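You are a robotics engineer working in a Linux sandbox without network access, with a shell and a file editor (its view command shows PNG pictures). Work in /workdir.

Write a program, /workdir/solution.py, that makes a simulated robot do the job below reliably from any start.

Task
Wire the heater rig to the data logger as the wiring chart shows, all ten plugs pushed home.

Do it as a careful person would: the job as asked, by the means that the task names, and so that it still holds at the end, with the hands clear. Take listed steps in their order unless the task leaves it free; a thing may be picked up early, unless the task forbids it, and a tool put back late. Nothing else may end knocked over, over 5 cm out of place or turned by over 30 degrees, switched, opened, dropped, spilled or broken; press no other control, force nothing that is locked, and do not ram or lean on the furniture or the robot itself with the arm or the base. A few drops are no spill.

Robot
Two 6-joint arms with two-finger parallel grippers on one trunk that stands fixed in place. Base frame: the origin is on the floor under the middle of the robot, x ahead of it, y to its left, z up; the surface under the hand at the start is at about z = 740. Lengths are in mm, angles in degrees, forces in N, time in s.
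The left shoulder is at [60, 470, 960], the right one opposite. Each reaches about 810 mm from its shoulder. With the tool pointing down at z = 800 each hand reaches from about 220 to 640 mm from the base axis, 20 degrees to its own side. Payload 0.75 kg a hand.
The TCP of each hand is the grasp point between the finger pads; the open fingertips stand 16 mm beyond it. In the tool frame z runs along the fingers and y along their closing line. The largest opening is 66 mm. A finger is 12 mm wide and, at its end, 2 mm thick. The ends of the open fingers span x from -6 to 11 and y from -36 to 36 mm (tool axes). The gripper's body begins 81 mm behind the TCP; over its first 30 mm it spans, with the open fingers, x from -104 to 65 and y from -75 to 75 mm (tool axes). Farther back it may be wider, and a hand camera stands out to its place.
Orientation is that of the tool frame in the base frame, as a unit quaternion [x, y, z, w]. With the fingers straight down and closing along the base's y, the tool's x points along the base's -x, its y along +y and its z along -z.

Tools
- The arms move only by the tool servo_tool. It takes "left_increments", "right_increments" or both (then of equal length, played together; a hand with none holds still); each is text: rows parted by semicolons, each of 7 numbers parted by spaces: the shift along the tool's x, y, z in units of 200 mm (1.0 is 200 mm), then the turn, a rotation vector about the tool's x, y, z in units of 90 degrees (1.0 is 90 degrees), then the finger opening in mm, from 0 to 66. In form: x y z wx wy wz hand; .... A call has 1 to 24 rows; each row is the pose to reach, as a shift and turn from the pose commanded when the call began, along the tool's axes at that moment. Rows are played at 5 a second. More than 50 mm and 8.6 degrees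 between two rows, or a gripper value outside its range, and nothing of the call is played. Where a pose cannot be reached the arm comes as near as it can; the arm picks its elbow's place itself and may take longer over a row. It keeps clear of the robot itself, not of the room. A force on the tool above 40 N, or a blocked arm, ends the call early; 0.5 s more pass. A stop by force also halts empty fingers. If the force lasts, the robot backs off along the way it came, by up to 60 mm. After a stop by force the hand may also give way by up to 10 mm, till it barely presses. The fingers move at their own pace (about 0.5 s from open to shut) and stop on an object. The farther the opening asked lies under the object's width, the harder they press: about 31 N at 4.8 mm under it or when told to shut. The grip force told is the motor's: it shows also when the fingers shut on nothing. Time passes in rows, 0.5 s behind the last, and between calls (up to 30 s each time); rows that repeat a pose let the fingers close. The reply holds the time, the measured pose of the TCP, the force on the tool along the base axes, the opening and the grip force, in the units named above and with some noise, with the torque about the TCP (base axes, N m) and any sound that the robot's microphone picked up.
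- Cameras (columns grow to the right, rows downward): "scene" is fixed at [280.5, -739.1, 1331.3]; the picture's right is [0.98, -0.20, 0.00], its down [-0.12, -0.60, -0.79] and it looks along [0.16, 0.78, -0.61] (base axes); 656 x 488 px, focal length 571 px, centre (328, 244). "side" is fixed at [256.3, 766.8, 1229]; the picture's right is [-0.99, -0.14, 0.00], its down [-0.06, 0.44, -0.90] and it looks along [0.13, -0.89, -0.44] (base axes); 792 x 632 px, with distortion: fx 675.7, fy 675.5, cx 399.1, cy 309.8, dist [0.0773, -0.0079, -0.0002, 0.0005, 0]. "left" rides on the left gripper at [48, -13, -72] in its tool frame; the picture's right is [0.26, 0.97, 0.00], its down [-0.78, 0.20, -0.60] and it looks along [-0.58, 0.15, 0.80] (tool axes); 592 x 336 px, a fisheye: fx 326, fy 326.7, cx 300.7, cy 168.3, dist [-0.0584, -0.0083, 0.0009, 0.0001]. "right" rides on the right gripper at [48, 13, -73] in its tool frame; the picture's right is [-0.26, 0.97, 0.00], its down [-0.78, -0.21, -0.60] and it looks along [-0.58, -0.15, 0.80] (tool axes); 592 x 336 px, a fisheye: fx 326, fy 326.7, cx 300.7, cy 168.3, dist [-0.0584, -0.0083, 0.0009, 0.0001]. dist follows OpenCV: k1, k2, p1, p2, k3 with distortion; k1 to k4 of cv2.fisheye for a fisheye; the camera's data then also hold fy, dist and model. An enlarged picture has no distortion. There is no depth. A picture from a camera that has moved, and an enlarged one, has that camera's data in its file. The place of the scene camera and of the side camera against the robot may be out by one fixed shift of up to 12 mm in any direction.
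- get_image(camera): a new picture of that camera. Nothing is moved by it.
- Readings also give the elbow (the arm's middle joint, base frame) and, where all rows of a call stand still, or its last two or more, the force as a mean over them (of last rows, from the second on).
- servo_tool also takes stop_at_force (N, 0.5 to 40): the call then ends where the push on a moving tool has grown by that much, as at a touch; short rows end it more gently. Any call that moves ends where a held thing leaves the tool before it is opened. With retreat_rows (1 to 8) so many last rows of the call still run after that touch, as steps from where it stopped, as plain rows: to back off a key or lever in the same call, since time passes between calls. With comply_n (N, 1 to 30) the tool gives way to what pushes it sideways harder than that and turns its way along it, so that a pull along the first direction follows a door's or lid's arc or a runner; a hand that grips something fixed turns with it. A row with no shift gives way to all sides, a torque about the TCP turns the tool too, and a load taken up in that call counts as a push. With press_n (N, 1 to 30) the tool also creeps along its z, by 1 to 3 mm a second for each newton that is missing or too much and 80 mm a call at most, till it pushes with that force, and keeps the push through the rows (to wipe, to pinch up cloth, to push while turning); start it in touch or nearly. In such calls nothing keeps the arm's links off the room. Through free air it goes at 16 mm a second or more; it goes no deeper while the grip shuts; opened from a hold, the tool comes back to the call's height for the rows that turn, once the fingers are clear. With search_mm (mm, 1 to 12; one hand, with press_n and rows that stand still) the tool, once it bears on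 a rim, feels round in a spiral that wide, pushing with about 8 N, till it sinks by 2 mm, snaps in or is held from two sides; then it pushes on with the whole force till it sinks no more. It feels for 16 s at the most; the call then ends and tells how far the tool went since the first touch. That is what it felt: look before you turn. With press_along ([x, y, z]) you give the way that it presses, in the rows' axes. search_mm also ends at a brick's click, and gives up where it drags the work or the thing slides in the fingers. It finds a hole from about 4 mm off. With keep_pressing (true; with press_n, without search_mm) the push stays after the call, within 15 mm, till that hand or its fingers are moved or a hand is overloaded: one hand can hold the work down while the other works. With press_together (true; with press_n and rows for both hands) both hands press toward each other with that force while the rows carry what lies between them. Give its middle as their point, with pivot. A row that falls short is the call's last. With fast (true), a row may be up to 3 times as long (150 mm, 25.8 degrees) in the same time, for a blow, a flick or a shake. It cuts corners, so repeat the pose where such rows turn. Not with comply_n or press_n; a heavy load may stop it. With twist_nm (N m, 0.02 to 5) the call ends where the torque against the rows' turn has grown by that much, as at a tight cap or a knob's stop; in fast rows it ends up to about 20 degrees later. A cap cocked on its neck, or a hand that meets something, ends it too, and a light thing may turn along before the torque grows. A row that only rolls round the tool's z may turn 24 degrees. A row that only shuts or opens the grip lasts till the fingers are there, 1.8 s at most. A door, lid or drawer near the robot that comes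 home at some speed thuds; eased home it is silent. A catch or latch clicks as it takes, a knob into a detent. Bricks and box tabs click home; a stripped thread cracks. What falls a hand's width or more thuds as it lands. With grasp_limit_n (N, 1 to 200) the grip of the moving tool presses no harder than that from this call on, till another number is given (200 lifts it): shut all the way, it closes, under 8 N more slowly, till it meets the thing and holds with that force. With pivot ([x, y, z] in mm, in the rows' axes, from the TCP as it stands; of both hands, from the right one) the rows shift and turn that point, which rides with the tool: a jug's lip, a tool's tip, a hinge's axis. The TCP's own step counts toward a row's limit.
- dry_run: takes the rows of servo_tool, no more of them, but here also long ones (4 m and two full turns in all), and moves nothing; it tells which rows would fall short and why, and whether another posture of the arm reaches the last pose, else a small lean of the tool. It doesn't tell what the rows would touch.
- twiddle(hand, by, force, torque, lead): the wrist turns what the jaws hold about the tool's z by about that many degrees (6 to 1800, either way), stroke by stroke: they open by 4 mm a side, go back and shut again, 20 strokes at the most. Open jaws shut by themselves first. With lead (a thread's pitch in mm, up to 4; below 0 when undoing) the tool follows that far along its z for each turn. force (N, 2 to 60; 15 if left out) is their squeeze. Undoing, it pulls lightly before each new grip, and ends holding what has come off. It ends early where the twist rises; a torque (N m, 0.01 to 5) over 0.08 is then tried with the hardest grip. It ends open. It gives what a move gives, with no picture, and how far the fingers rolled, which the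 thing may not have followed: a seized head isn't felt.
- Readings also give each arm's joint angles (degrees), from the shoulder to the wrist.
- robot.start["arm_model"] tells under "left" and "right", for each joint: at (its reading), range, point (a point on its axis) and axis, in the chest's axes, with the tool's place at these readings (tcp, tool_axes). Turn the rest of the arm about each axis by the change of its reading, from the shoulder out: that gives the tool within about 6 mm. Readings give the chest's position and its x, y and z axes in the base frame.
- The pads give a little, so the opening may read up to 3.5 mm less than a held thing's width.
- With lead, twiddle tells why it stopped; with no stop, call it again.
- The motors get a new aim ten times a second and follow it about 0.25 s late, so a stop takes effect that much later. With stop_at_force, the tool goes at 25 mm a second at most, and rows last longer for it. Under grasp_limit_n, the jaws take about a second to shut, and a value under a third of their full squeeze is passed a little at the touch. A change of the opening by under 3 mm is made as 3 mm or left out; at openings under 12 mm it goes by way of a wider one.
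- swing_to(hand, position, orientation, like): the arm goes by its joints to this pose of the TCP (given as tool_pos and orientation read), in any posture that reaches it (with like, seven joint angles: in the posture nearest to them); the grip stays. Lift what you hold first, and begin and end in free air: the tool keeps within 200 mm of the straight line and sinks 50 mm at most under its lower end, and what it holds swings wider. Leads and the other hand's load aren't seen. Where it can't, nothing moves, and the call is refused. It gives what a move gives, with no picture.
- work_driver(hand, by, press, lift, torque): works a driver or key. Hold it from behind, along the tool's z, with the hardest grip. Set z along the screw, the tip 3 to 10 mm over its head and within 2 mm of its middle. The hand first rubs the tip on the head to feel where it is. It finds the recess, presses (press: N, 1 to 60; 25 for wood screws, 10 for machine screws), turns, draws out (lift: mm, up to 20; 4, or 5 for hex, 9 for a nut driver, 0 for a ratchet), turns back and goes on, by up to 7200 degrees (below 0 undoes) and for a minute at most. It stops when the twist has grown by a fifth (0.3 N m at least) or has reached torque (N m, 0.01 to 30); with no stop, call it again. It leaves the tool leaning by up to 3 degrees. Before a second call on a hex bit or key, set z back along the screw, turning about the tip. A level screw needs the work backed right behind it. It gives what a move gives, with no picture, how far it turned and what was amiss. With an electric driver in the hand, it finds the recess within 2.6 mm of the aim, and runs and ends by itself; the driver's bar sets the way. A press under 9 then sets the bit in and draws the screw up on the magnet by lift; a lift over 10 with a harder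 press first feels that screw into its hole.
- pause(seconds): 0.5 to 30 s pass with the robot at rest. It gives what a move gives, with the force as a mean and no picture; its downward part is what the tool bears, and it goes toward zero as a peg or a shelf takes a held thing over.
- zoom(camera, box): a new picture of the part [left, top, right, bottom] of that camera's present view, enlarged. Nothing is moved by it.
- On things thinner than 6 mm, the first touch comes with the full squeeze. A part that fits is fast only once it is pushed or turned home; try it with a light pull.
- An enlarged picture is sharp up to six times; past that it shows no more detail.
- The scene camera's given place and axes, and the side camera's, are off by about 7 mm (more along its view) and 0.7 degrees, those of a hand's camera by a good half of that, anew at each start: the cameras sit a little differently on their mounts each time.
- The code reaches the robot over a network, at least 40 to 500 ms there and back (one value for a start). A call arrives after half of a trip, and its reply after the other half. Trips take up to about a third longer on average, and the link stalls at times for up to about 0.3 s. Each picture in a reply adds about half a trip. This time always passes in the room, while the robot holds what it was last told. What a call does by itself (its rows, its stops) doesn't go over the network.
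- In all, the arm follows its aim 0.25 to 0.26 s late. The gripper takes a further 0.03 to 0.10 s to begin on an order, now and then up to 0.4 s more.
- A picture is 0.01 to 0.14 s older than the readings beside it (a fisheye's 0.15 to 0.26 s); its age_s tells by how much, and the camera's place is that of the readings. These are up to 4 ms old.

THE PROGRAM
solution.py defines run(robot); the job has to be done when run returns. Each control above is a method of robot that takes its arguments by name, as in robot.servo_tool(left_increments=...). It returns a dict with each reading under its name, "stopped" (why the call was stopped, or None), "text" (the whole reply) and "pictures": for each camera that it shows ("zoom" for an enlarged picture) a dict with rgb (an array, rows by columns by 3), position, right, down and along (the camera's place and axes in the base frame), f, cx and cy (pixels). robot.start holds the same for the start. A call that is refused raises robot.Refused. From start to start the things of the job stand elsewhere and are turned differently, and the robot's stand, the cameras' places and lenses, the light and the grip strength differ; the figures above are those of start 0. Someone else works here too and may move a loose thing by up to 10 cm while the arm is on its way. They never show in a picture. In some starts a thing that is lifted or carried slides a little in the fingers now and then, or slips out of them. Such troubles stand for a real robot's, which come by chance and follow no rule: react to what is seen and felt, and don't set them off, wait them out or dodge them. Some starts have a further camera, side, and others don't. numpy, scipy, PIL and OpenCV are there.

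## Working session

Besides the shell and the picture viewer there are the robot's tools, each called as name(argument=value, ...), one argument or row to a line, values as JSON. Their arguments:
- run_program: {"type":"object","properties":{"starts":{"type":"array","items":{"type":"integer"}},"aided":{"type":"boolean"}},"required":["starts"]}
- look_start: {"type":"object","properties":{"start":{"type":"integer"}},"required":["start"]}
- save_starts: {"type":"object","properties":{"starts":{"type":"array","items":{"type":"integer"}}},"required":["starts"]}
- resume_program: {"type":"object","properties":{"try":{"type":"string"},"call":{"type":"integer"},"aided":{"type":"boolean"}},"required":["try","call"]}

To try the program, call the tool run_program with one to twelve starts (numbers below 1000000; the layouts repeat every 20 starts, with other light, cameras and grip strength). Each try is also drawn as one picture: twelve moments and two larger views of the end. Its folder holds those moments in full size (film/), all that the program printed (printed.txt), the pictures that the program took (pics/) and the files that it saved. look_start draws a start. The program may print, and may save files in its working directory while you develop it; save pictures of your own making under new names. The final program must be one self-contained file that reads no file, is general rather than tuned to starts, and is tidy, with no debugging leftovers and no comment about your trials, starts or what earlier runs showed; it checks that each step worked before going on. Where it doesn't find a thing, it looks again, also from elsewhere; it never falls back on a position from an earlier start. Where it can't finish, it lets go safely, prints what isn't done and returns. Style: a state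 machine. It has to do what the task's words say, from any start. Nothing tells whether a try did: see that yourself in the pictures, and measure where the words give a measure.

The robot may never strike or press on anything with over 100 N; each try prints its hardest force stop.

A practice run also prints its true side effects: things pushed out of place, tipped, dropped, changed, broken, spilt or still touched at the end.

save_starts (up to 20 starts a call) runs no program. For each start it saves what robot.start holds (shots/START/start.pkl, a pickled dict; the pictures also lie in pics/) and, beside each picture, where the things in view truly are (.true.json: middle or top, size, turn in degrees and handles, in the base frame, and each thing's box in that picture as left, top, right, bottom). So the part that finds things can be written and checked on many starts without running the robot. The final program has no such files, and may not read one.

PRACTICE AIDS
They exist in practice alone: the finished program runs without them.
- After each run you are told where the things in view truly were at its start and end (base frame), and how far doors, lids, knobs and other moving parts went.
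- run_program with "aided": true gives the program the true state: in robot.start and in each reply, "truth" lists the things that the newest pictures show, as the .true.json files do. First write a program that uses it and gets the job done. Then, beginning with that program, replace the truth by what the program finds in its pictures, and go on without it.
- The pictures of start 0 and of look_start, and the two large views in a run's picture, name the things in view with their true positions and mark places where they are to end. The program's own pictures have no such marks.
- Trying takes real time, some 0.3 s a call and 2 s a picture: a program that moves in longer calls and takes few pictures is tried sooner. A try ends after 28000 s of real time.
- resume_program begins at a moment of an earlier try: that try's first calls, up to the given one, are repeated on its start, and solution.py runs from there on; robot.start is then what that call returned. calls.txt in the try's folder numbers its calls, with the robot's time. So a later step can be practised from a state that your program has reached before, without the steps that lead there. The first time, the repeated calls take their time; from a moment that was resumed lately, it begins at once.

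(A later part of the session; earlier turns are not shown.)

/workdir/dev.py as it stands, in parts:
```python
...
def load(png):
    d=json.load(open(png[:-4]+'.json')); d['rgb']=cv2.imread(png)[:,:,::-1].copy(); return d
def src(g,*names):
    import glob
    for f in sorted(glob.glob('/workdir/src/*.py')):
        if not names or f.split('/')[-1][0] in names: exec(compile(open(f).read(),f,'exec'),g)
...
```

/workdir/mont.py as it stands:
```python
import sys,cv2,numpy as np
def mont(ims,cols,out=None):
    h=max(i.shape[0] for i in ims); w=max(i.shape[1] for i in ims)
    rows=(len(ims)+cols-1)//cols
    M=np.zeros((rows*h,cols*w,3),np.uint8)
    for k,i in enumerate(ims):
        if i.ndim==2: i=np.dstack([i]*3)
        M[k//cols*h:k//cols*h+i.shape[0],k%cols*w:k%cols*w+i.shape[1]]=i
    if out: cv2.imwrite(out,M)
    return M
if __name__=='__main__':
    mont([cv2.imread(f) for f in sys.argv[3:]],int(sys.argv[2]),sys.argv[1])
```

View /workdir/v/b.png

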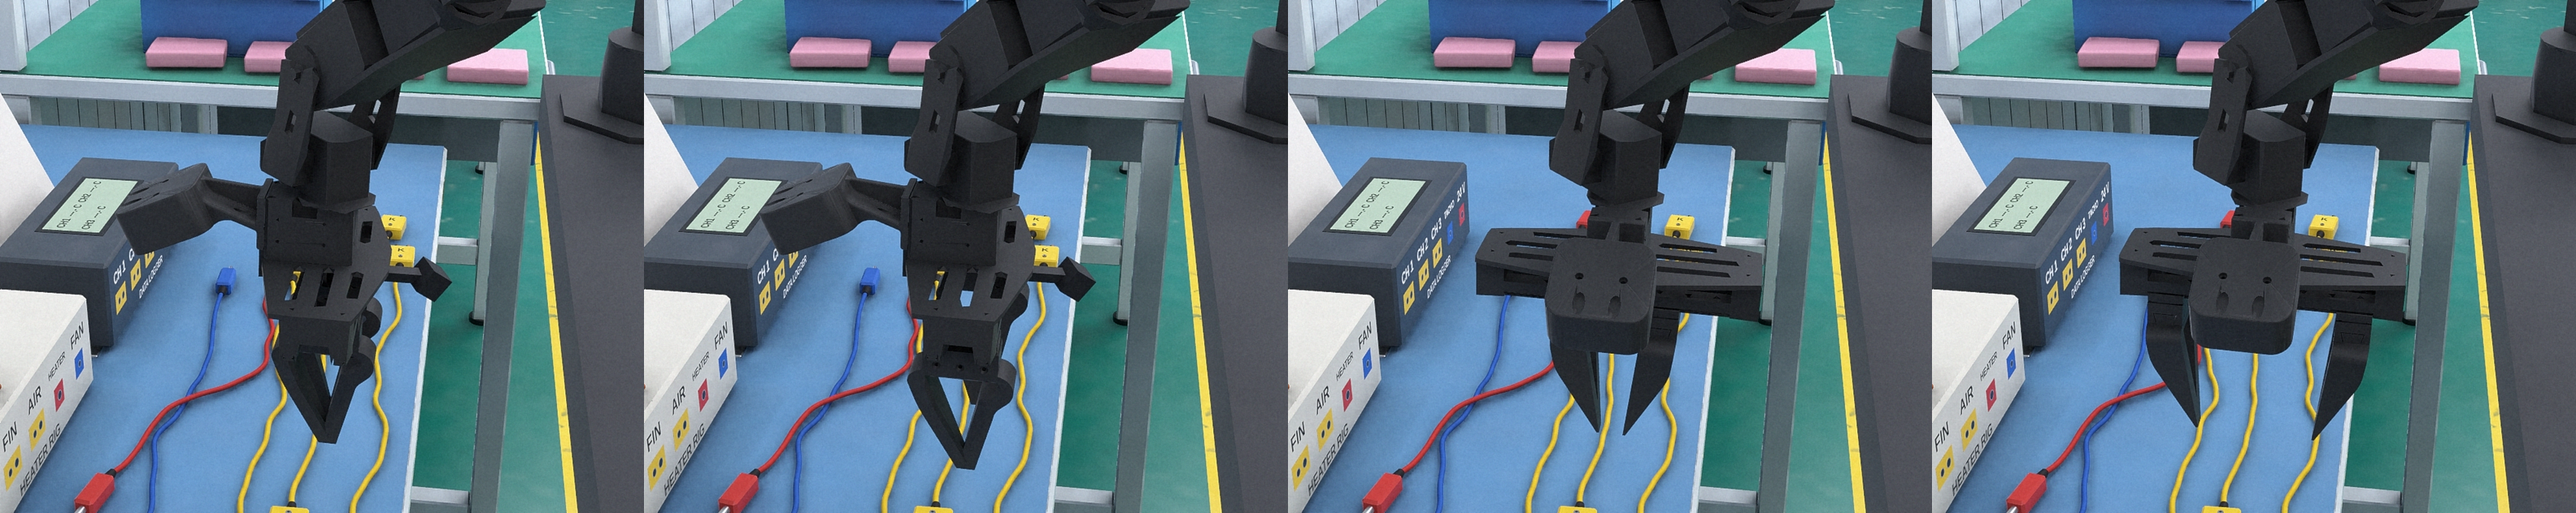

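```bash
cd /workdir && ls && wc -l src/*.py && cat src/a_geom.py src/b_edges.py
```

```text
dev.py
mont.py
pics
runs
shots
solution.py
src
start0
t.py
t2.py
t3.py
v
x1.py
x2.py
x3.py
  141 src/a_geom.py
  113 src/b_edges.py
   69 src/c_plug.py
  117 src/d_face.py
   52 src/e_kin.py
  492 total
import itertools

import cv2
import numpy as np
from scipy.optimize import least_squares
from scipy.spatial import ConvexHull
from scipy.spatial.transform import Rotation


# ---------------------------------------------------------------- geometry

def frame(pos=(0, 0, 0), yaw=0.0, pitch=0.0, roll=0.0):
    """A 4 x 4 pose from a position and yaw, pitch and roll in degrees."""
    T = np.eye(4)
    T[:3, :3] = Rotation.from_euler("ZYX", [yaw, pitch, roll], degrees=True).as_matrix()
    T[:3, 3] = pos
    return T


def shift(x=0.0, y=0.0, z=0.0):
    T = np.eye(4)
    T[:3, 3] = x, y, z
    return T


def twist(v):
    """A pose from a shift (mm) and a rotation vector (degrees)."""
    T = np.eye(4)
    T[:3, :3] = cv2.Rodrigues(np.radians(np.asarray(v[3:6], float)))[0]
    T[:3, 3] = v[:3]
    return T


def untwist(T):
    return np.r_[T[:3, 3], Rotation.from_matrix(T[:3, :3]).as_rotvec(degrees=True)]


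def inv(T):
    U = np.eye(4)
    U[:3, :3] = T[:3, :3].T
    U[:3, 3] = -T[:3, :3].T @ T[:3, 3]
    return U


def apply(T, points):
    return np.asarray(points, float) @ T[:3, :3].T + T[:3, 3]


def angles(T):
    """Yaw, pitch and roll of a pose, in degrees."""
    return Rotation.from_matrix(T[:3, :3]).as_euler("ZYX", degrees=True)


def wrap(angle):
    return (angle + 180.0) % 360.0 - 180.0


def norm(v):
    return np.linalg.norm(v, axis=-1)


def unit(v):
    return v / np.maximum(norm(v), 1e-9)[..., None]


def blend(A, B, share):
    """The pose that lies this share of the way from A to B."""
    return A @ twist(untwist(inv(A) @ B) * share)


# ---------------------------------------------------------------- pictures

YELLOW, RED, BLUE, DARK = range(4)


def colour_cues(rgb):
    """How yellow, red, blue and dark each pixel is; the first three ignore shading."""
    r, g, b = np.moveaxis(np.log(rgb + 20.0), -1, 0)
    return np.stack([np.clip(np.minimum(r, g + 0.15) - b, -0.2, 0.45), np.clip(r - np.maximum(g, b), -0.1, 0.55),
                     np.clip(b - np.maximum(g, r), 0.1, 0.65), -(r + g + b) / 3], -1)


class Picture:
    """A picture with its camera model; pose takes camera axes to the base frame."""

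    def __init__(self, data):
        self.rgb = np.asarray(data["rgb"], np.float32)
        self.height, self.width = self.rgb.shape[:2]
        self.pose = np.eye(4)
        axes = np.array([data["right"], data["down"], data["along"]], float).T
        self.pose[:3, :3] = Rotation.from_matrix(axes).as_matrix()
        self.pose[:3, 3] = data["position"]
        self.focal = np.array([data["f"], data.get("fy", data["f"])], float)
        self.centre = np.array([data["cx"], data["cy"]], float) - 0.5
        self.model = data.get("model")
        self.dist = np.asarray(data.get("dist", np.zeros(5)), float)
        self.cues = colour_cues(cv2.GaussianBlur(self.rgb, (0, 0), 0.8))

    @property
    def eye(self):
        return self.pose[:3, 3]

    def project(self, points):
        v = (np.asarray(points, float) - self.eye) @ self.pose[:3, :3]
        k = self.dist
        if self.model == "fisheye":
            r = np.maximum(norm(v[..., :2]), 1e-9)
            t = np.minimum(np.arctan2(r, v[..., 2]), 1.6)
            s = t * t
            xy = v[..., :2] * (t * (1 + s * (k[0] + s * (k[1] + s * (k[2] + s * k[3])))) / r)[..., None]
        else:
            xy = v[..., :2] / np.maximum(v[..., 2:], 1e-3)
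            s = np.minimum((xy ** 2).sum(-1), 1.5)
            xy = xy * (1 + s * (k[0] + s * k[1]))[..., None]
        return xy * self.focal + self.centre

    def rays(self, pixels):
        xy = (np.asarray(pixels, float) - self.centre) / self.focal
        r = np.maximum(norm(xy), 1e-9)
        k, t = self.dist, r
        for _ in range(8):
            s = t * t
            t = r / (1 + s * (k[0] + s * k[1]))
        if self.model != "fisheye":
            t = np.arctan(t)
        v = np.concatenate([xy * (np.sin(t) / r)[..., None], np.cos(t)[..., None]], -1)
        return v @ self.pose[:3, :3].T

    def on_plane(self, pixels, point, normal):
        rays = self.rays(pixels)
        return self.eye + rays * (((point - self.eye) @ normal) / (rays @ normal))[..., None]

    def inside(self, pixels, margin=2):
        u, v = pixels[..., 0], pixels[..., 1]
        return (u > margin) & (v > margin) & (u < self.width - 1 - margin) & (v < self.height - 1 - margin)


def sample(image, pixels):
    """The image's values at a two-dimensional array of pixel positions."""
    pixels = pixels.astype(np.float32)
    return cv2.remap(image, pixels[..., 0], pixels[..., 1], cv2.INTER_LINEAR, borderMode=cv2.BORDER_REPLICATE)


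# ---------------------------------------------------------------- fitting a model's edges to a picture

class Edges:
    """Points on a model's edges. The cue is higher on the side that inward points to (either side if it is 0)."""

    def __init__(self, points=(), tangents=(), inward=(), cue=0):
        self.points = np.reshape(points, (-1, 3))
        self.tangents = np.broadcast_to(np.reshape(tangents, (-1, 3)), self.points.shape)
        self.inward = np.broadcast_to(np.reshape(inward, (-1, 3)), self.points.shape)
        self.cue = np.broadcast_to(cue, len(self.points))

    @staticmethod
    def line(a, b, inward, cue, step=1.0, margin=0.4):
        a, b = np.asarray(a, float), np.asarray(b, float)
        length = norm(b - a)
        along = np.linspace(margin, length - margin, max(2, int(length / step)))
        return Edges(a + along[:, None] * unit(b - a), unit(b - a), inward, cue)

    @staticmethod
    def ring(centre, radius, cue, count=12):
        """A circle about the x axis whose inside has more of the cue."""
        turn = np.linspace(0, 2 * np.pi, count, endpoint=False)
        out = np.c_[0 * turn, np.cos(turn), np.sin(turn)]
        return Edges(centre + radius * out, np.cross([1, 0, 0], out), -out, cue)

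    @staticmethod
    def join(parts):
        fields = ("points", "tangents", "inward", "cue")
        return Edges(*(np.concatenate([getattr(part, name) for part in parts]) for name in fields))

    def __getitem__(self, keep):
        return Edges(self.points[keep], self.tangents[keep], self.inward[keep], self.cue[keep])

    def __len__(self):
        return len(self.points)


class Sighting:
    """Where the edges of a model, taken to be at some pose, are found in a picture."""

    def __init__(self, picture, pose, edges, reach_mm, hidden=None):
        pixels = picture.project(apply(pose, edges.points))
        keep = picture.inside(pixels, 4)
        if hidden is not None:
            keep[keep] = ~hidden[np.rint(pixels[keep, 1]).astype(int), np.rint(pixels[keep, 0]).astype(int)]
        edges, pixels = edges[keep], pixels[keep]
        self.picture, self.expected = picture, len(edges)
        self.edges, self.pixels, self.normals = edges, pixels, pixels
        self.scale = picture.focal[0] / norm(pose[:3, 3] - picture.eye)
        if not len(edges):
            return
        along = unit(picture.project(apply(pose, edges.points + 0.1 * edges.tangents)) - pixels)
        normals = along[:, ::-1] * [1, -1]
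        side = ((picture.project(apply(pose, edges.points + 0.1 * edges.inward)) - pixels) * normals).sum(1)
        normals = normals * np.where(side > 0, -1, 1)[:, None]
        reach = max(2.0, reach_mm * self.scale)
        offsets = np.arange(-np.ceil(reach) - 2, np.ceil(reach) + 2.1, 0.5)

        def profile(image, middle, steps):
            line = middle[:, None] + steps[None, :, None] * normals[:, None]
            return sum(sample(image, line + k * along[:, None]) for k in (-1.5, 0, 1.5)) / 3

        rows = np.arange(len(edges))
        cue = profile(picture.cues, pixels, offsets)[rows, :, edges.cue]
        drop = cue[:, :-6] - cue[:, 6:]
        unsigned = norm(edges.inward) == 0
        drop[unsigned] = np.abs(drop[unsigned])
        least = np.where(unsigned, 0.03, 0.07)[:, None]
        peak = (drop[:, 1:-1] >= drop[:, :-2]) & (drop[:, 1:-1] > drop[:, 2:]) & (drop[:, 1:-1] > least)
        offsets = offsets[4:-4]
        score = peak * np.sqrt(np.clip(drop[:, 1:-1], 0, 0.6)) * np.exp(-0.5 * (offsets / reach) ** 2)
        pixels = pixels + offsets[score.argmax(1)][:, None] * normals
        colours = profile(picture.rgb, pixels, np.arange(-2.5, 2.6, 0.5))
        step = colours[:, :2].mean(1) - colours[:, -2:].mean(1)
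        share = ((colours - colours[:, -2:].mean(1, keepdims=True)) * step[:, None]).sum(2)
        share = np.clip(share / np.maximum((step ** 2).sum(1), 1e-6)[:, None], 0, 1)
        pixels = pixels + ((share.mean(1) - 0.5) * 5.5)[:, None] * normals
        found = score.max(1) > 0
        self.edges, self.pixels, self.normals = edges[found], pixels[found], normals[found]

    def misfit(self, pose):
        """How far each point lies from its edge, in pixels."""
        return ((self.picture.project(apply(pose, self.edges.points)) - self.pixels) * self.normals).sum(1)

    def agreeing(self, pose):
        return int((np.abs(self.misfit(pose)) < max(0.7, 0.12 * self.scale)).sum())


def fit_pose(picture, start, edges_of, reaches, prior=None, spread=(20, 20, 20, 10, 10, 10), hidden=None):
    """Fits a pose by ever shorter searches for its edges; gives it with the share and count of points that agree."""
    pose, prior = start, start if prior is None else prior
    spread = np.asarray(spread, float)
    for reach in reaches:
        seen = Sighting(picture, pose, edges_of(pose), reach, hidden)
        if len(seen.edges) < 8:
            return pose, 0.0, 0
        noise = max(0.4, 0.05 * seen.scale, 0.25 * reach * seen.scale)
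        for _ in range(4):
            misfit = seen.misfit(pose)
            slope = np.array([seen.misfit(pose @ twist(0.01 * e)) - misfit for e in np.eye(6)]).T / 0.01
            weight = 0.25 / (noise ** 2 + misfit ** 2) * (np.abs(misfit) < 4 * noise)
            matrix = slope.T @ (slope * weight[:, None]) + np.diag(spread ** -2)
            pull = slope.T @ (misfit * weight) + untwist(inv(prior) @ pose) / spread ** 2
            pose = pose @ twist(-np.linalg.solve(matrix, pull))
    count = seen.agreeing(pose)
    return pose, count / seen.expected, count


def fill_hull(mask, pixels):
    hull = cv2.convexHull(np.clip(np.rint(pixels), -1e4, 1e4).astype(np.int32))
    cv2.fillConvexPoly(mask, hull, 1)
```

```bash
cd /workdir && cat src/c_plug.py src/d_face.py src/e_kin.py dev.py x3.py
```

```text
# ---------------------------------------------------------------- the plugs

class PlugShape:
    """A plug: a chamfered block behind x = 0 with pins along x, z to the side of the K, and a black boot behind."""

    def __init__(self, name, cue, length, width, height, chamfer, pin_length, pins, boot):
        self.name, self.cue, self.pins, self.pin_length = name, cue, pins, pin_length
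        self.length, self.width, self.height, self.boot = length, width, height, boot
        half = np.array([length, width, height]) / 2
        self.middle = np.array([-length / 2, 0, 0])
        self.corners = self.middle + np.array([np.array(signs) * (half - chamfer * (1 - axis))
                                               for signs in itertools.product((-1, 1), repeat=3)
                                               for axis in np.eye(3)])
        planes = np.unique(np.round(ConvexHull(self.corners).equations, 5), axis=0)
        on_plane = np.abs(self.corners @ planes[:, :3].T + planes[:, 3]) < 1e-2
        self.sides = [(self.corners[i], self.corners[j], planes[on_plane[i] & on_plane[j]])
                      for i, j in itertools.combinations(range(len(self.corners)), 2)
                      if (on_plane[i] & on_plane[j]).sum() == 2]
        self.boot_points = np.concatenate([Edges.ring(np.array([-length, 0, 0]), boot[0], DARK).points,
                                           Edges.ring(np.array([-length - boot[2], 0, 0]), boot[1], DARK).points])

    def edges(self, eye, creases):
        """The edges seen from this point of the plug's frame: the outline, the boot and, if asked, the creases."""
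        parts = []
        for a, b, planes in self.sides:
            facing = planes[:, :3] @ unit(eye - (a + b) / 2)
            if facing.max() > 0 > facing.min():
                parts.append(Edges.line(a, b, self.middle - (a + b) / 2, self.cue, 0.7))
            elif creases and facing.min() > 0.2 and norm(b - a) > 5:
                parts.append(Edges.line(a, b, np.zeros(3), DARK, 1.0, 0.8))
        body = Edges.join(parts)
        body = body[~self.behind_boot(eye, body.points)]
        wide, narrow, length = self.boot
        if eye[0] > -self.length:
            return body
        across = unit(np.cross([1, 0, 0], eye))
        foot = Edges.ring(np.array([-self.length, 0, 0]), wide, DARK, 24)
        parts = [body, foot[foot.inward @ unit(eye * [0, 1, 1]) < -0.1]]
        for side in (across, -across):
            parts.append(Edges.line([-self.length, 0, 0] + wide * side,
                                    [-self.length - length, 0, 0] + narrow * side, -side, DARK, 1.0, 1.0))
        return Edges.join(parts)

    def behind_boot(self, eye, points):
        reach = np.linspace(0, 25, 26)[None, :, None]
        path = points[:, None] + reach * unit(eye - points)[:, None]
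        back = -self.length - path[..., 0]
        radius = np.interp(back, [0, self.boot[2]], self.boot[:2]) + 0.5
        return ((back > 0) & (norm(path[..., 1:]) < radius)).any(1)

    def fit(self, picture, start, reaches=(3, 2, 1), **options):
        """The plug's pose from its outline, then sharpened by its creases."""
        def edges_of(creases):
            return lambda pose: self.edges(apply(inv(pose), picture.eye), creases)

        options.setdefault("prior", start)
        pose, share, count = fit_pose(picture, start, edges_of(False), reaches + (0.6,), **options)
        if share > 0.3:
            pose = fit_pose(picture, pose, edges_of(True), (0.5, 0.3, 0.3), **options)[0]
            seen = Sighting(picture, pose, edges_of(False)(pose), 0.4, options.get("hidden"))
            share = seen.agreeing(pose) / max(seen.expected, 1)
        return pose, share


THERMOCOUPLE = PlugShape("yellow", YELLOW, 34, 25, 13, 1.5, 13, ((5.55, 2.0), (-5.55, 2.4)), (4.05, 2.75, 10))
HEATER = PlugShape("red", RED, 34, 14, 13, 2.0, 10, ((0, 2.75),), (4.05, 2.75, 10))
FAN = PlugShape("blue", BLUE, 34, 14, 13, 2.0, 14, ((0, 1.75),), (4.05, 2.75, 10))


# ---------------------------------------------------------------- the socket panels

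TABLE_Z = 740.0
SOCKET_PITCH = 45.0
SOCKET_HEIGHT = 32.0
COLOUR_LEVEL = {YELLOW: 0.3, RED: 0.35, BLUE: 0.47}


def blobs(picture, cue, least_area):
    """The middles of the patches of one colour, largest first."""
    mask = (picture.cues[..., cue] > COLOUR_LEVEL[cue]).astype(np.uint8)
    outlines = cv2.findContours(mask, cv2.RETR_EXTERNAL, cv2.CHAIN_APPROX_SIMPLE)[0]
    found = []
    for outline in sorted(outlines, key=cv2.contourArea, reverse=True):
        area = cv2.contourArea(outline)
        if area > max(least_area, 0.8 * cv2.contourArea(cv2.convexHull(outline))):
            m = cv2.moments(outline)
            found.append(np.array([m["m10"], m["m01"]]) / m["m00"])
    return found


class Panel:
    """The front of a box: the origin is its middle socket, x goes into the box, y to the left, z up."""

    def __init__(self, name, sockets):
        self.name, self.labels, self.shapes = name, list(sockets), list(sockets.values())
        self.pose = None
        self.lettering = {}
        patches, holes = [], []
        for index, shape in enumerate(self.shapes):
            middle = self.socket(index)[:3, 3]
            half = shape.width / 2 + (1.5 if shape is THERMOCOUPLE else 2.0)
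            corners = middle + np.array([[-0.3, -half, -9], [-0.3, half, -9], [-0.3, half, 9], [-0.3, -half, 9]])
            patches += [Edges.line(a, b, (middle - (a + b) / 2) * [0, 1, 1], shape.cue)
                        for a, b in zip(corners, np.roll(corners, 1, 0))]
            holes += [Edges.ring(middle + [0, y, 0], radius + 0.55, DARK, 16) for y, radius in shape.pins]
        self.patches, self.holes = Edges.join(patches), Edges.join(holes)

    @staticmethod
    def socket(index):
        return shift(y=SOCKET_PITCH * (2 - index))

    def contrast(self, picture, poses, hidden=None):
        """For each pose, how many points of the patches' borders have their colour inside and not outside."""
        edges = self.patches[::2]
        values, seen = [], True
        for depth in (1.8, -1.8):
            pixels = picture.project(np.array([apply(T, edges.points + depth * unit(edges.inward)) for T in poses]))
            values.append(sample(picture.cues, pixels)[:, np.arange(len(edges)), edges.cue])
            seen = seen & picture.inside(pixels)
            if hidden is not None:
                seen = seen & (sample(hidden.astype(np.uint8), pixels) == 0)
        return (np.clip((values[0] - values[1]) / 0.2, 0, 1) * seen).sum(1)

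    def find(self, picture, hidden=None):
        """The panel's pose from pairs of colour patches, with the share of all its borders that agree."""
        spots = {cue: blobs(picture, cue, 12)[:10] for cue in COLOUR_LEVEL}
        guesses = []
        for a, b in itertools.combinations(range(len(self.shapes)), 2):
            for pair in itertools.product(spots[self.shapes[a].cue], spots[self.shapes[b].cue]):
                rays = picture.rays(np.array(pair))
                if rays[:, 0].min() < 0.1 or np.array_equal(*pair):
                    continue
                rays = rays / rays[:, :1]
                across = rays[0] - rays[1]
                roll = np.degrees(np.arctan2(across[2], across[1]))
                place = picture.eye + rays[0] * SOCKET_PITCH * (b - a) / norm(across)
                if abs(roll) < 15 and abs(place[2] - TABLE_Z - SOCKET_HEIGHT) < 50:
                    guesses.append(frame(place, roll=roll) @ inv(self.socket(a)))
        if not guesses:
            return None, 0.0
        fits = [fit_pose(picture, guesses[k], lambda _: self.patches, (5, 4, 3, 2, 1, 0.6, 0.5), hidden=hidden)
                for k in np.argsort(-self.contrast(picture, guesses, hidden))[:4]]
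        pose, _, count = max(fits, key=lambda fit: fit[2])
        return pose, count / len(self.patches)

    def track(self, picture, start, reach, hidden=None, spread=(8, 8, 8, 2, 2, 2)):
        """The panel's pose near a known one, with the count of border and lettering points that agree."""
        steps = np.arange(-np.ceil(reach / 2), np.ceil(reach / 2) + 1) * 2
        guesses = [start @ shift(0, y, z) for y in steps for z in steps]
        nearness = np.array([np.hypot(y, z) for y in steps for z in steps]) * 0.1
        best = guesses[np.argmax(self.contrast(picture, guesses, hidden) - nearness)]
        options = dict(prior=start, spread=spread, hidden=hidden)
        marks = Edges.join([self.patches, self.holes])
        pose = fit_pose(picture, best, lambda _: marks, (3, 2, 1.2), **options)[0]
        marks = Edges.join([marks] + list(self.lettering.values()))
        pose, _, count = fit_pose(picture, pose, lambda _: marks, (1.0, 0.6, 0.4, 0.3), **options)
        return pose, count

    def learn_lettering(self, picture, pose, hidden):
        """Keeps the outlines of the labels that this picture shows whole, as further edges to track."""
        for index in range(len(self.shapes)):
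            middle = self.socket(index)[1, 3]
            y, z = np.meshgrid(middle + np.arange(-21, 21, 0.2), np.arange(15, 32, 0.2))
            grid = np.stack([0 * y, y, z], -1)
            pixels = picture.project(apply(pose, grid))
            if not picture.inside(pixels).all() or sample(hidden.astype(np.uint8), pixels).any():
                continue
            grey = cv2.GaussianBlur(sample(picture.rgb, pixels).mean(2), (0, 0), 1.0)
            slope_z, slope_y = np.gradient(grey)
            level = (np.percentile(grey, 4) + np.percentile(grey, 96)) / 2
            outlines = cv2.findContours((grey > level).astype(np.uint8), cv2.RETR_LIST, cv2.CHAIN_APPROX_NONE)[0]
            u, v = np.concatenate([outline[::5, 0] for outline in outlines]).T
            slope = np.c_[0 * u, slope_y[v, u], slope_z[v, u]]
            keep = norm(slope) > 0.5 * np.percentile(norm(slope), 90)
            points = grid[v, u] + 0.2 * unit(slope) * ((level - grey[v, u]) / np.maximum(norm(slope), 1e-3))[:, None]
            self.lettering[index] = Edges(points, np.cross([1, 0, 0], unit(slope)), -unit(slope), DARK)[keep]


def make_panels():
    rig = Panel("heater rig", {"BASE": THERMOCOUPLE, "FIN": THERMOCOUPLE, "AIR": THERMOCOUPLE,
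                               "HEATER": HEATER, "FAN": FAN})
    logger = Panel("data logger", {"CH 1": THERMOCOUPLE, "CH 2": THERMOCOUPLE, "CH 3": THERMOCOUPLE,
                                   "TACHO": FAN, "24 V": HEATER})
    return rig, logger


# ---------------------------------------------------------------- the arms

class Chain:
    """The kinematics of one arm, over its six joints that move."""

    def __init__(self, model, chest):
        self.used = [k for k, (low, high) in enumerate(model["range"]) if high > low]
        self.at = np.array(model["at"])[self.used]
        self.low, self.high = np.array(model["range"])[self.used].T
        self.points = apply(chest, np.array(model["point"])[self.used])
        self.axes = unit(np.array(model["axis"])[self.used]) @ chest[:3, :3].T
        self.tool = np.eye(4)
        self.tool[:3, :3] = Rotation.from_matrix(np.array(model["tool_axes"]).T).as_matrix()
        self.tool[:3, 3] = model["tcp"]
        self.tool = chest @ self.tool

    def forward(self, joints):
        """The tool's pose, and its shift (mm) and turn (degrees) in base axes for a degree of each joint."""
        T, points, axes = np.eye(4), [], []
        for point, axis, turn in zip(self.points, self.axes, joints - self.at):
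            points.append(apply(T, point))
            axes.append(T[:3, :3] @ axis)
            step = twist(np.r_[0, 0, 0, axis * turn])
            step[:3, 3] = point - step[:3, :3] @ point
            T = T @ step
        T = T @ self.tool
        return T, np.c_[np.radians(np.cross(axes, T[:3, 3] - points)), axes].T

    def solve(self, pose, joints):
        """The joint angles near the given ones that reach a pose, or None."""
        weight = np.array([1, 1, 1, 3, 3, 3.0])
        for _ in range(40):
            T, jacobian = self.forward(joints)
            error = difference(pose, T) * weight
            if norm(error) < 0.01:
                return joints
            A = jacobian * weight[:, None]
            step = np.linalg.solve(A.T @ A + 0.01 * np.eye(6), A.T @ error)
            joints = np.clip(joints + step * min(1.0, 20 / np.abs(step).max()), self.low, self.high)
        return None


def difference(A, B):
    """The shift (mm) and turn (degrees), in base axes, that take pose B to pose A."""
    return np.r_[A[:3, 3] - B[:3, 3], np.degrees(cv2.Rodrigues(A[:3, :3] @ B[:3, :3].T)[0].ravel())]


def hand_pose(position, yaw, tilt):
    """The tool with its fingers down, their tips swung forward by tilt, facing this yaw."""
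    return frame(position, yaw) @ frame(pitch=180 - tilt)
import json,glob,pickle,cv2,numpy as np
from scipy.spatial.transform import Rotation as Rot
from scipy.optimize import least_squares
from mont import mont
np.set_printoptions(precision=2,suppress=True,linewidth=170)
def load(png):
    d=json.load(open(png[:-4]+'.json')); d['rgb']=cv2.imread(png)[:,:,::-1].copy(); return d
def src(g,*names):
    import glob
    for f in sorted(glob.glob('/workdir/src/*.py')):
        if not names or f.split('/')[-1][0] in names: exec(compile(open(f).read(),f,'exec'),g)
def tool(r,h):
    T=np.eye(4); T[:3,:3]=Rot.from_quat(r[h+'_orientation']).as_matrix(); T[:3,3]=r[h+'_tool_pos']; return T
def draw(p,sets,k=1,crop=None):
    im=cv2.resize(np.clip(p.rgb[:,:,::-1],0,255).astype(np.uint8),None,fx=k,fy=k,interpolation=cv2.INTER_CUBIC)
    allp=[]
    for P,c in sets:
        U=(p.project(P)+.5)*k-.5 if np.shape(P)[-1]==3 else (P+.5)*k-.5
        allp.append(U.reshape(-1,2))
        for u in U.reshape(-1,2):
            if abs(u).max()<1e4: cv2.circle(im,(int(u[0]*16),int(u[1]*16)),10,c,-1,cv2.LINE_AA,4)
    if crop:
        m=np.concatenate(allp); m=(m.min(0)+m.max(0))/2; im=cv2.getRectSubPix(im,(crop,crop),(float(round(m[0]))-.5,float(round(m[1]))-.5))
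    return im
import pickle
def tool(r,h):
    T=np.eye(4); T[:3,:3]=Rotation.from_quat(r[h+'_orientation']).as_matrix(); T[:3,3]=r[h+'_tool_pos']; return T
def run(robot):
    np.set_printoptions(precision=1,suppress=True)
    S={'r':robot.start}; log=[]
    cmd={h:tool(S['r'],h) for h in('left','right')}
    def go(h,T,gap,hold=1,step=30,**k):
        v=untwist(inv(cmd[h])@T)
        n=int(max(1,np.ceil(norm(v[:3])/step),np.ceil(norm(v[3:])/7)))
        rows=[np.r_[v[:3]*i/n/200,v[3:]*i/n/90,gap] for i in range(1,n+1)]; rows+=[rows[-1]]*hold
        r=S['r']=robot.servo_tool(**{h+'_increments':';'.join(' '.join('%.6f'%v for v in x) for x in rows)},**k)
        cmd[h]=T; e=difference(tool(r,h),T)
        if norm(e[:3])>15 or r['stopped']: print(h,T[:3,3],e,r['stopped'])
        return r
    def shot(name,h,box=None,c=None):
        z=robot.zoom(camera=c or h,box=box) if box else robot.get_image(camera=h); log.append((name,h,list(z['pictures'].values())[0],{k:v for k,v in S['r'].items() if k!='pictures'}))
    for h,s in(('left',1),('right',-1)): go(h,hand_pose([330,330*s,1000],0,0),66)
    for h,s in(('left',1),('right',-1)):
        go(h,hand_pose([360,s*140-20,890],0,20),66); shot('face',h); shot('face',h,[140,0,460,260])
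        go(h,hand_pose([330,s*200-40,1000],0,-25),66); shot('table',h); shot('table',h,[128,0,464,336])
        go(h,hand_pose([400,s*230-40,980],0,-25),66); shot('table',h)
        go(h,hand_pose([440,s*400,860],s*20,-10),66)
        for gap in (66,40,14): go(h,cmd[h],gap,hold=3); shot('fingers',h,[140,0,460,300])
        go(h,hand_pose([330,330*s,1000],0,0),66)
    if 'side' in robot.start['pictures'] and abs(robot.start['left_tool_pos'][0]-343.4)<.3:
        for yaw in (0,90):
          for gap in (14,66):
            go('left',hand_pose([330,200,860],yaw,0)@frame(roll=0),gap,hold=3); p=Picture(robot.start['pictures']['side']); u=p.project(np.array([330,200,960.]))
            shot('shape','left',[int(u[0]-150),int(max(0,u[1]-150)),int(u[0]+150),int(u[1]+150)],'side')
    pickle.dump((robot.start,log),open('log.pkl','wb'))
```

View /workdir/start0/pics/000_scene.png

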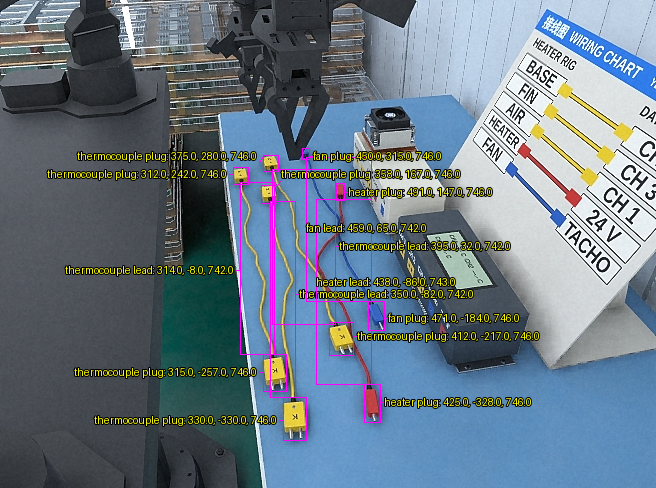

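```bash
cd /workdir && cat > t.py <<'E'
from dev import *
src(globals())
ims=[]
for s in (0,1,2):
    st,log=pickle.load(open(f'runs/006_start{s}/log.pkl','rb'))
    for n,h,p,r in log:
        if n=='fingers' and h=='left': ims.append(cv2.resize(p['rgb'][:,:,::-1],(500,500)))
mont(ims,3,'v/a.png')
E
python3 t.py; cat mont.py; ls runs; ls runs/004_start0
```

```text
import sys,cv2,numpy as np
def mont(ims,cols,out=None):
    h=max(i.shape[0] for i in ims); w=max(i.shape[1] for i in ims)
    rows=(len(ims)+cols-1)//cols
    M=np.zeros((rows*h,cols*w,3),np.uint8)
    for k,i in enumerate(ims):
        if i.ndim==2: i=np.dstack([i]*3)
        M[k//cols*h:k//cols*h+i.shape[0],k%cols*w:k%cols*w+i.shape[1]]=i
    if out: cv2.imwrite(out,M)
    return M
if __name__=='__main__':
    mont([cv2.imread(f) for f in sys.argv[3:]],int(sys.argv[2]),sys.argv[1])
002_start0
003_start0
003_start9
004_start0
005_start3
006_start0
006_start1
006_start2
006_start3
006_start4
006_start5
006_start6
006_start7
006_start8
006_start9
calls.txt
film
film.png
log.pkl
pics
printed.txt
solution.py
```

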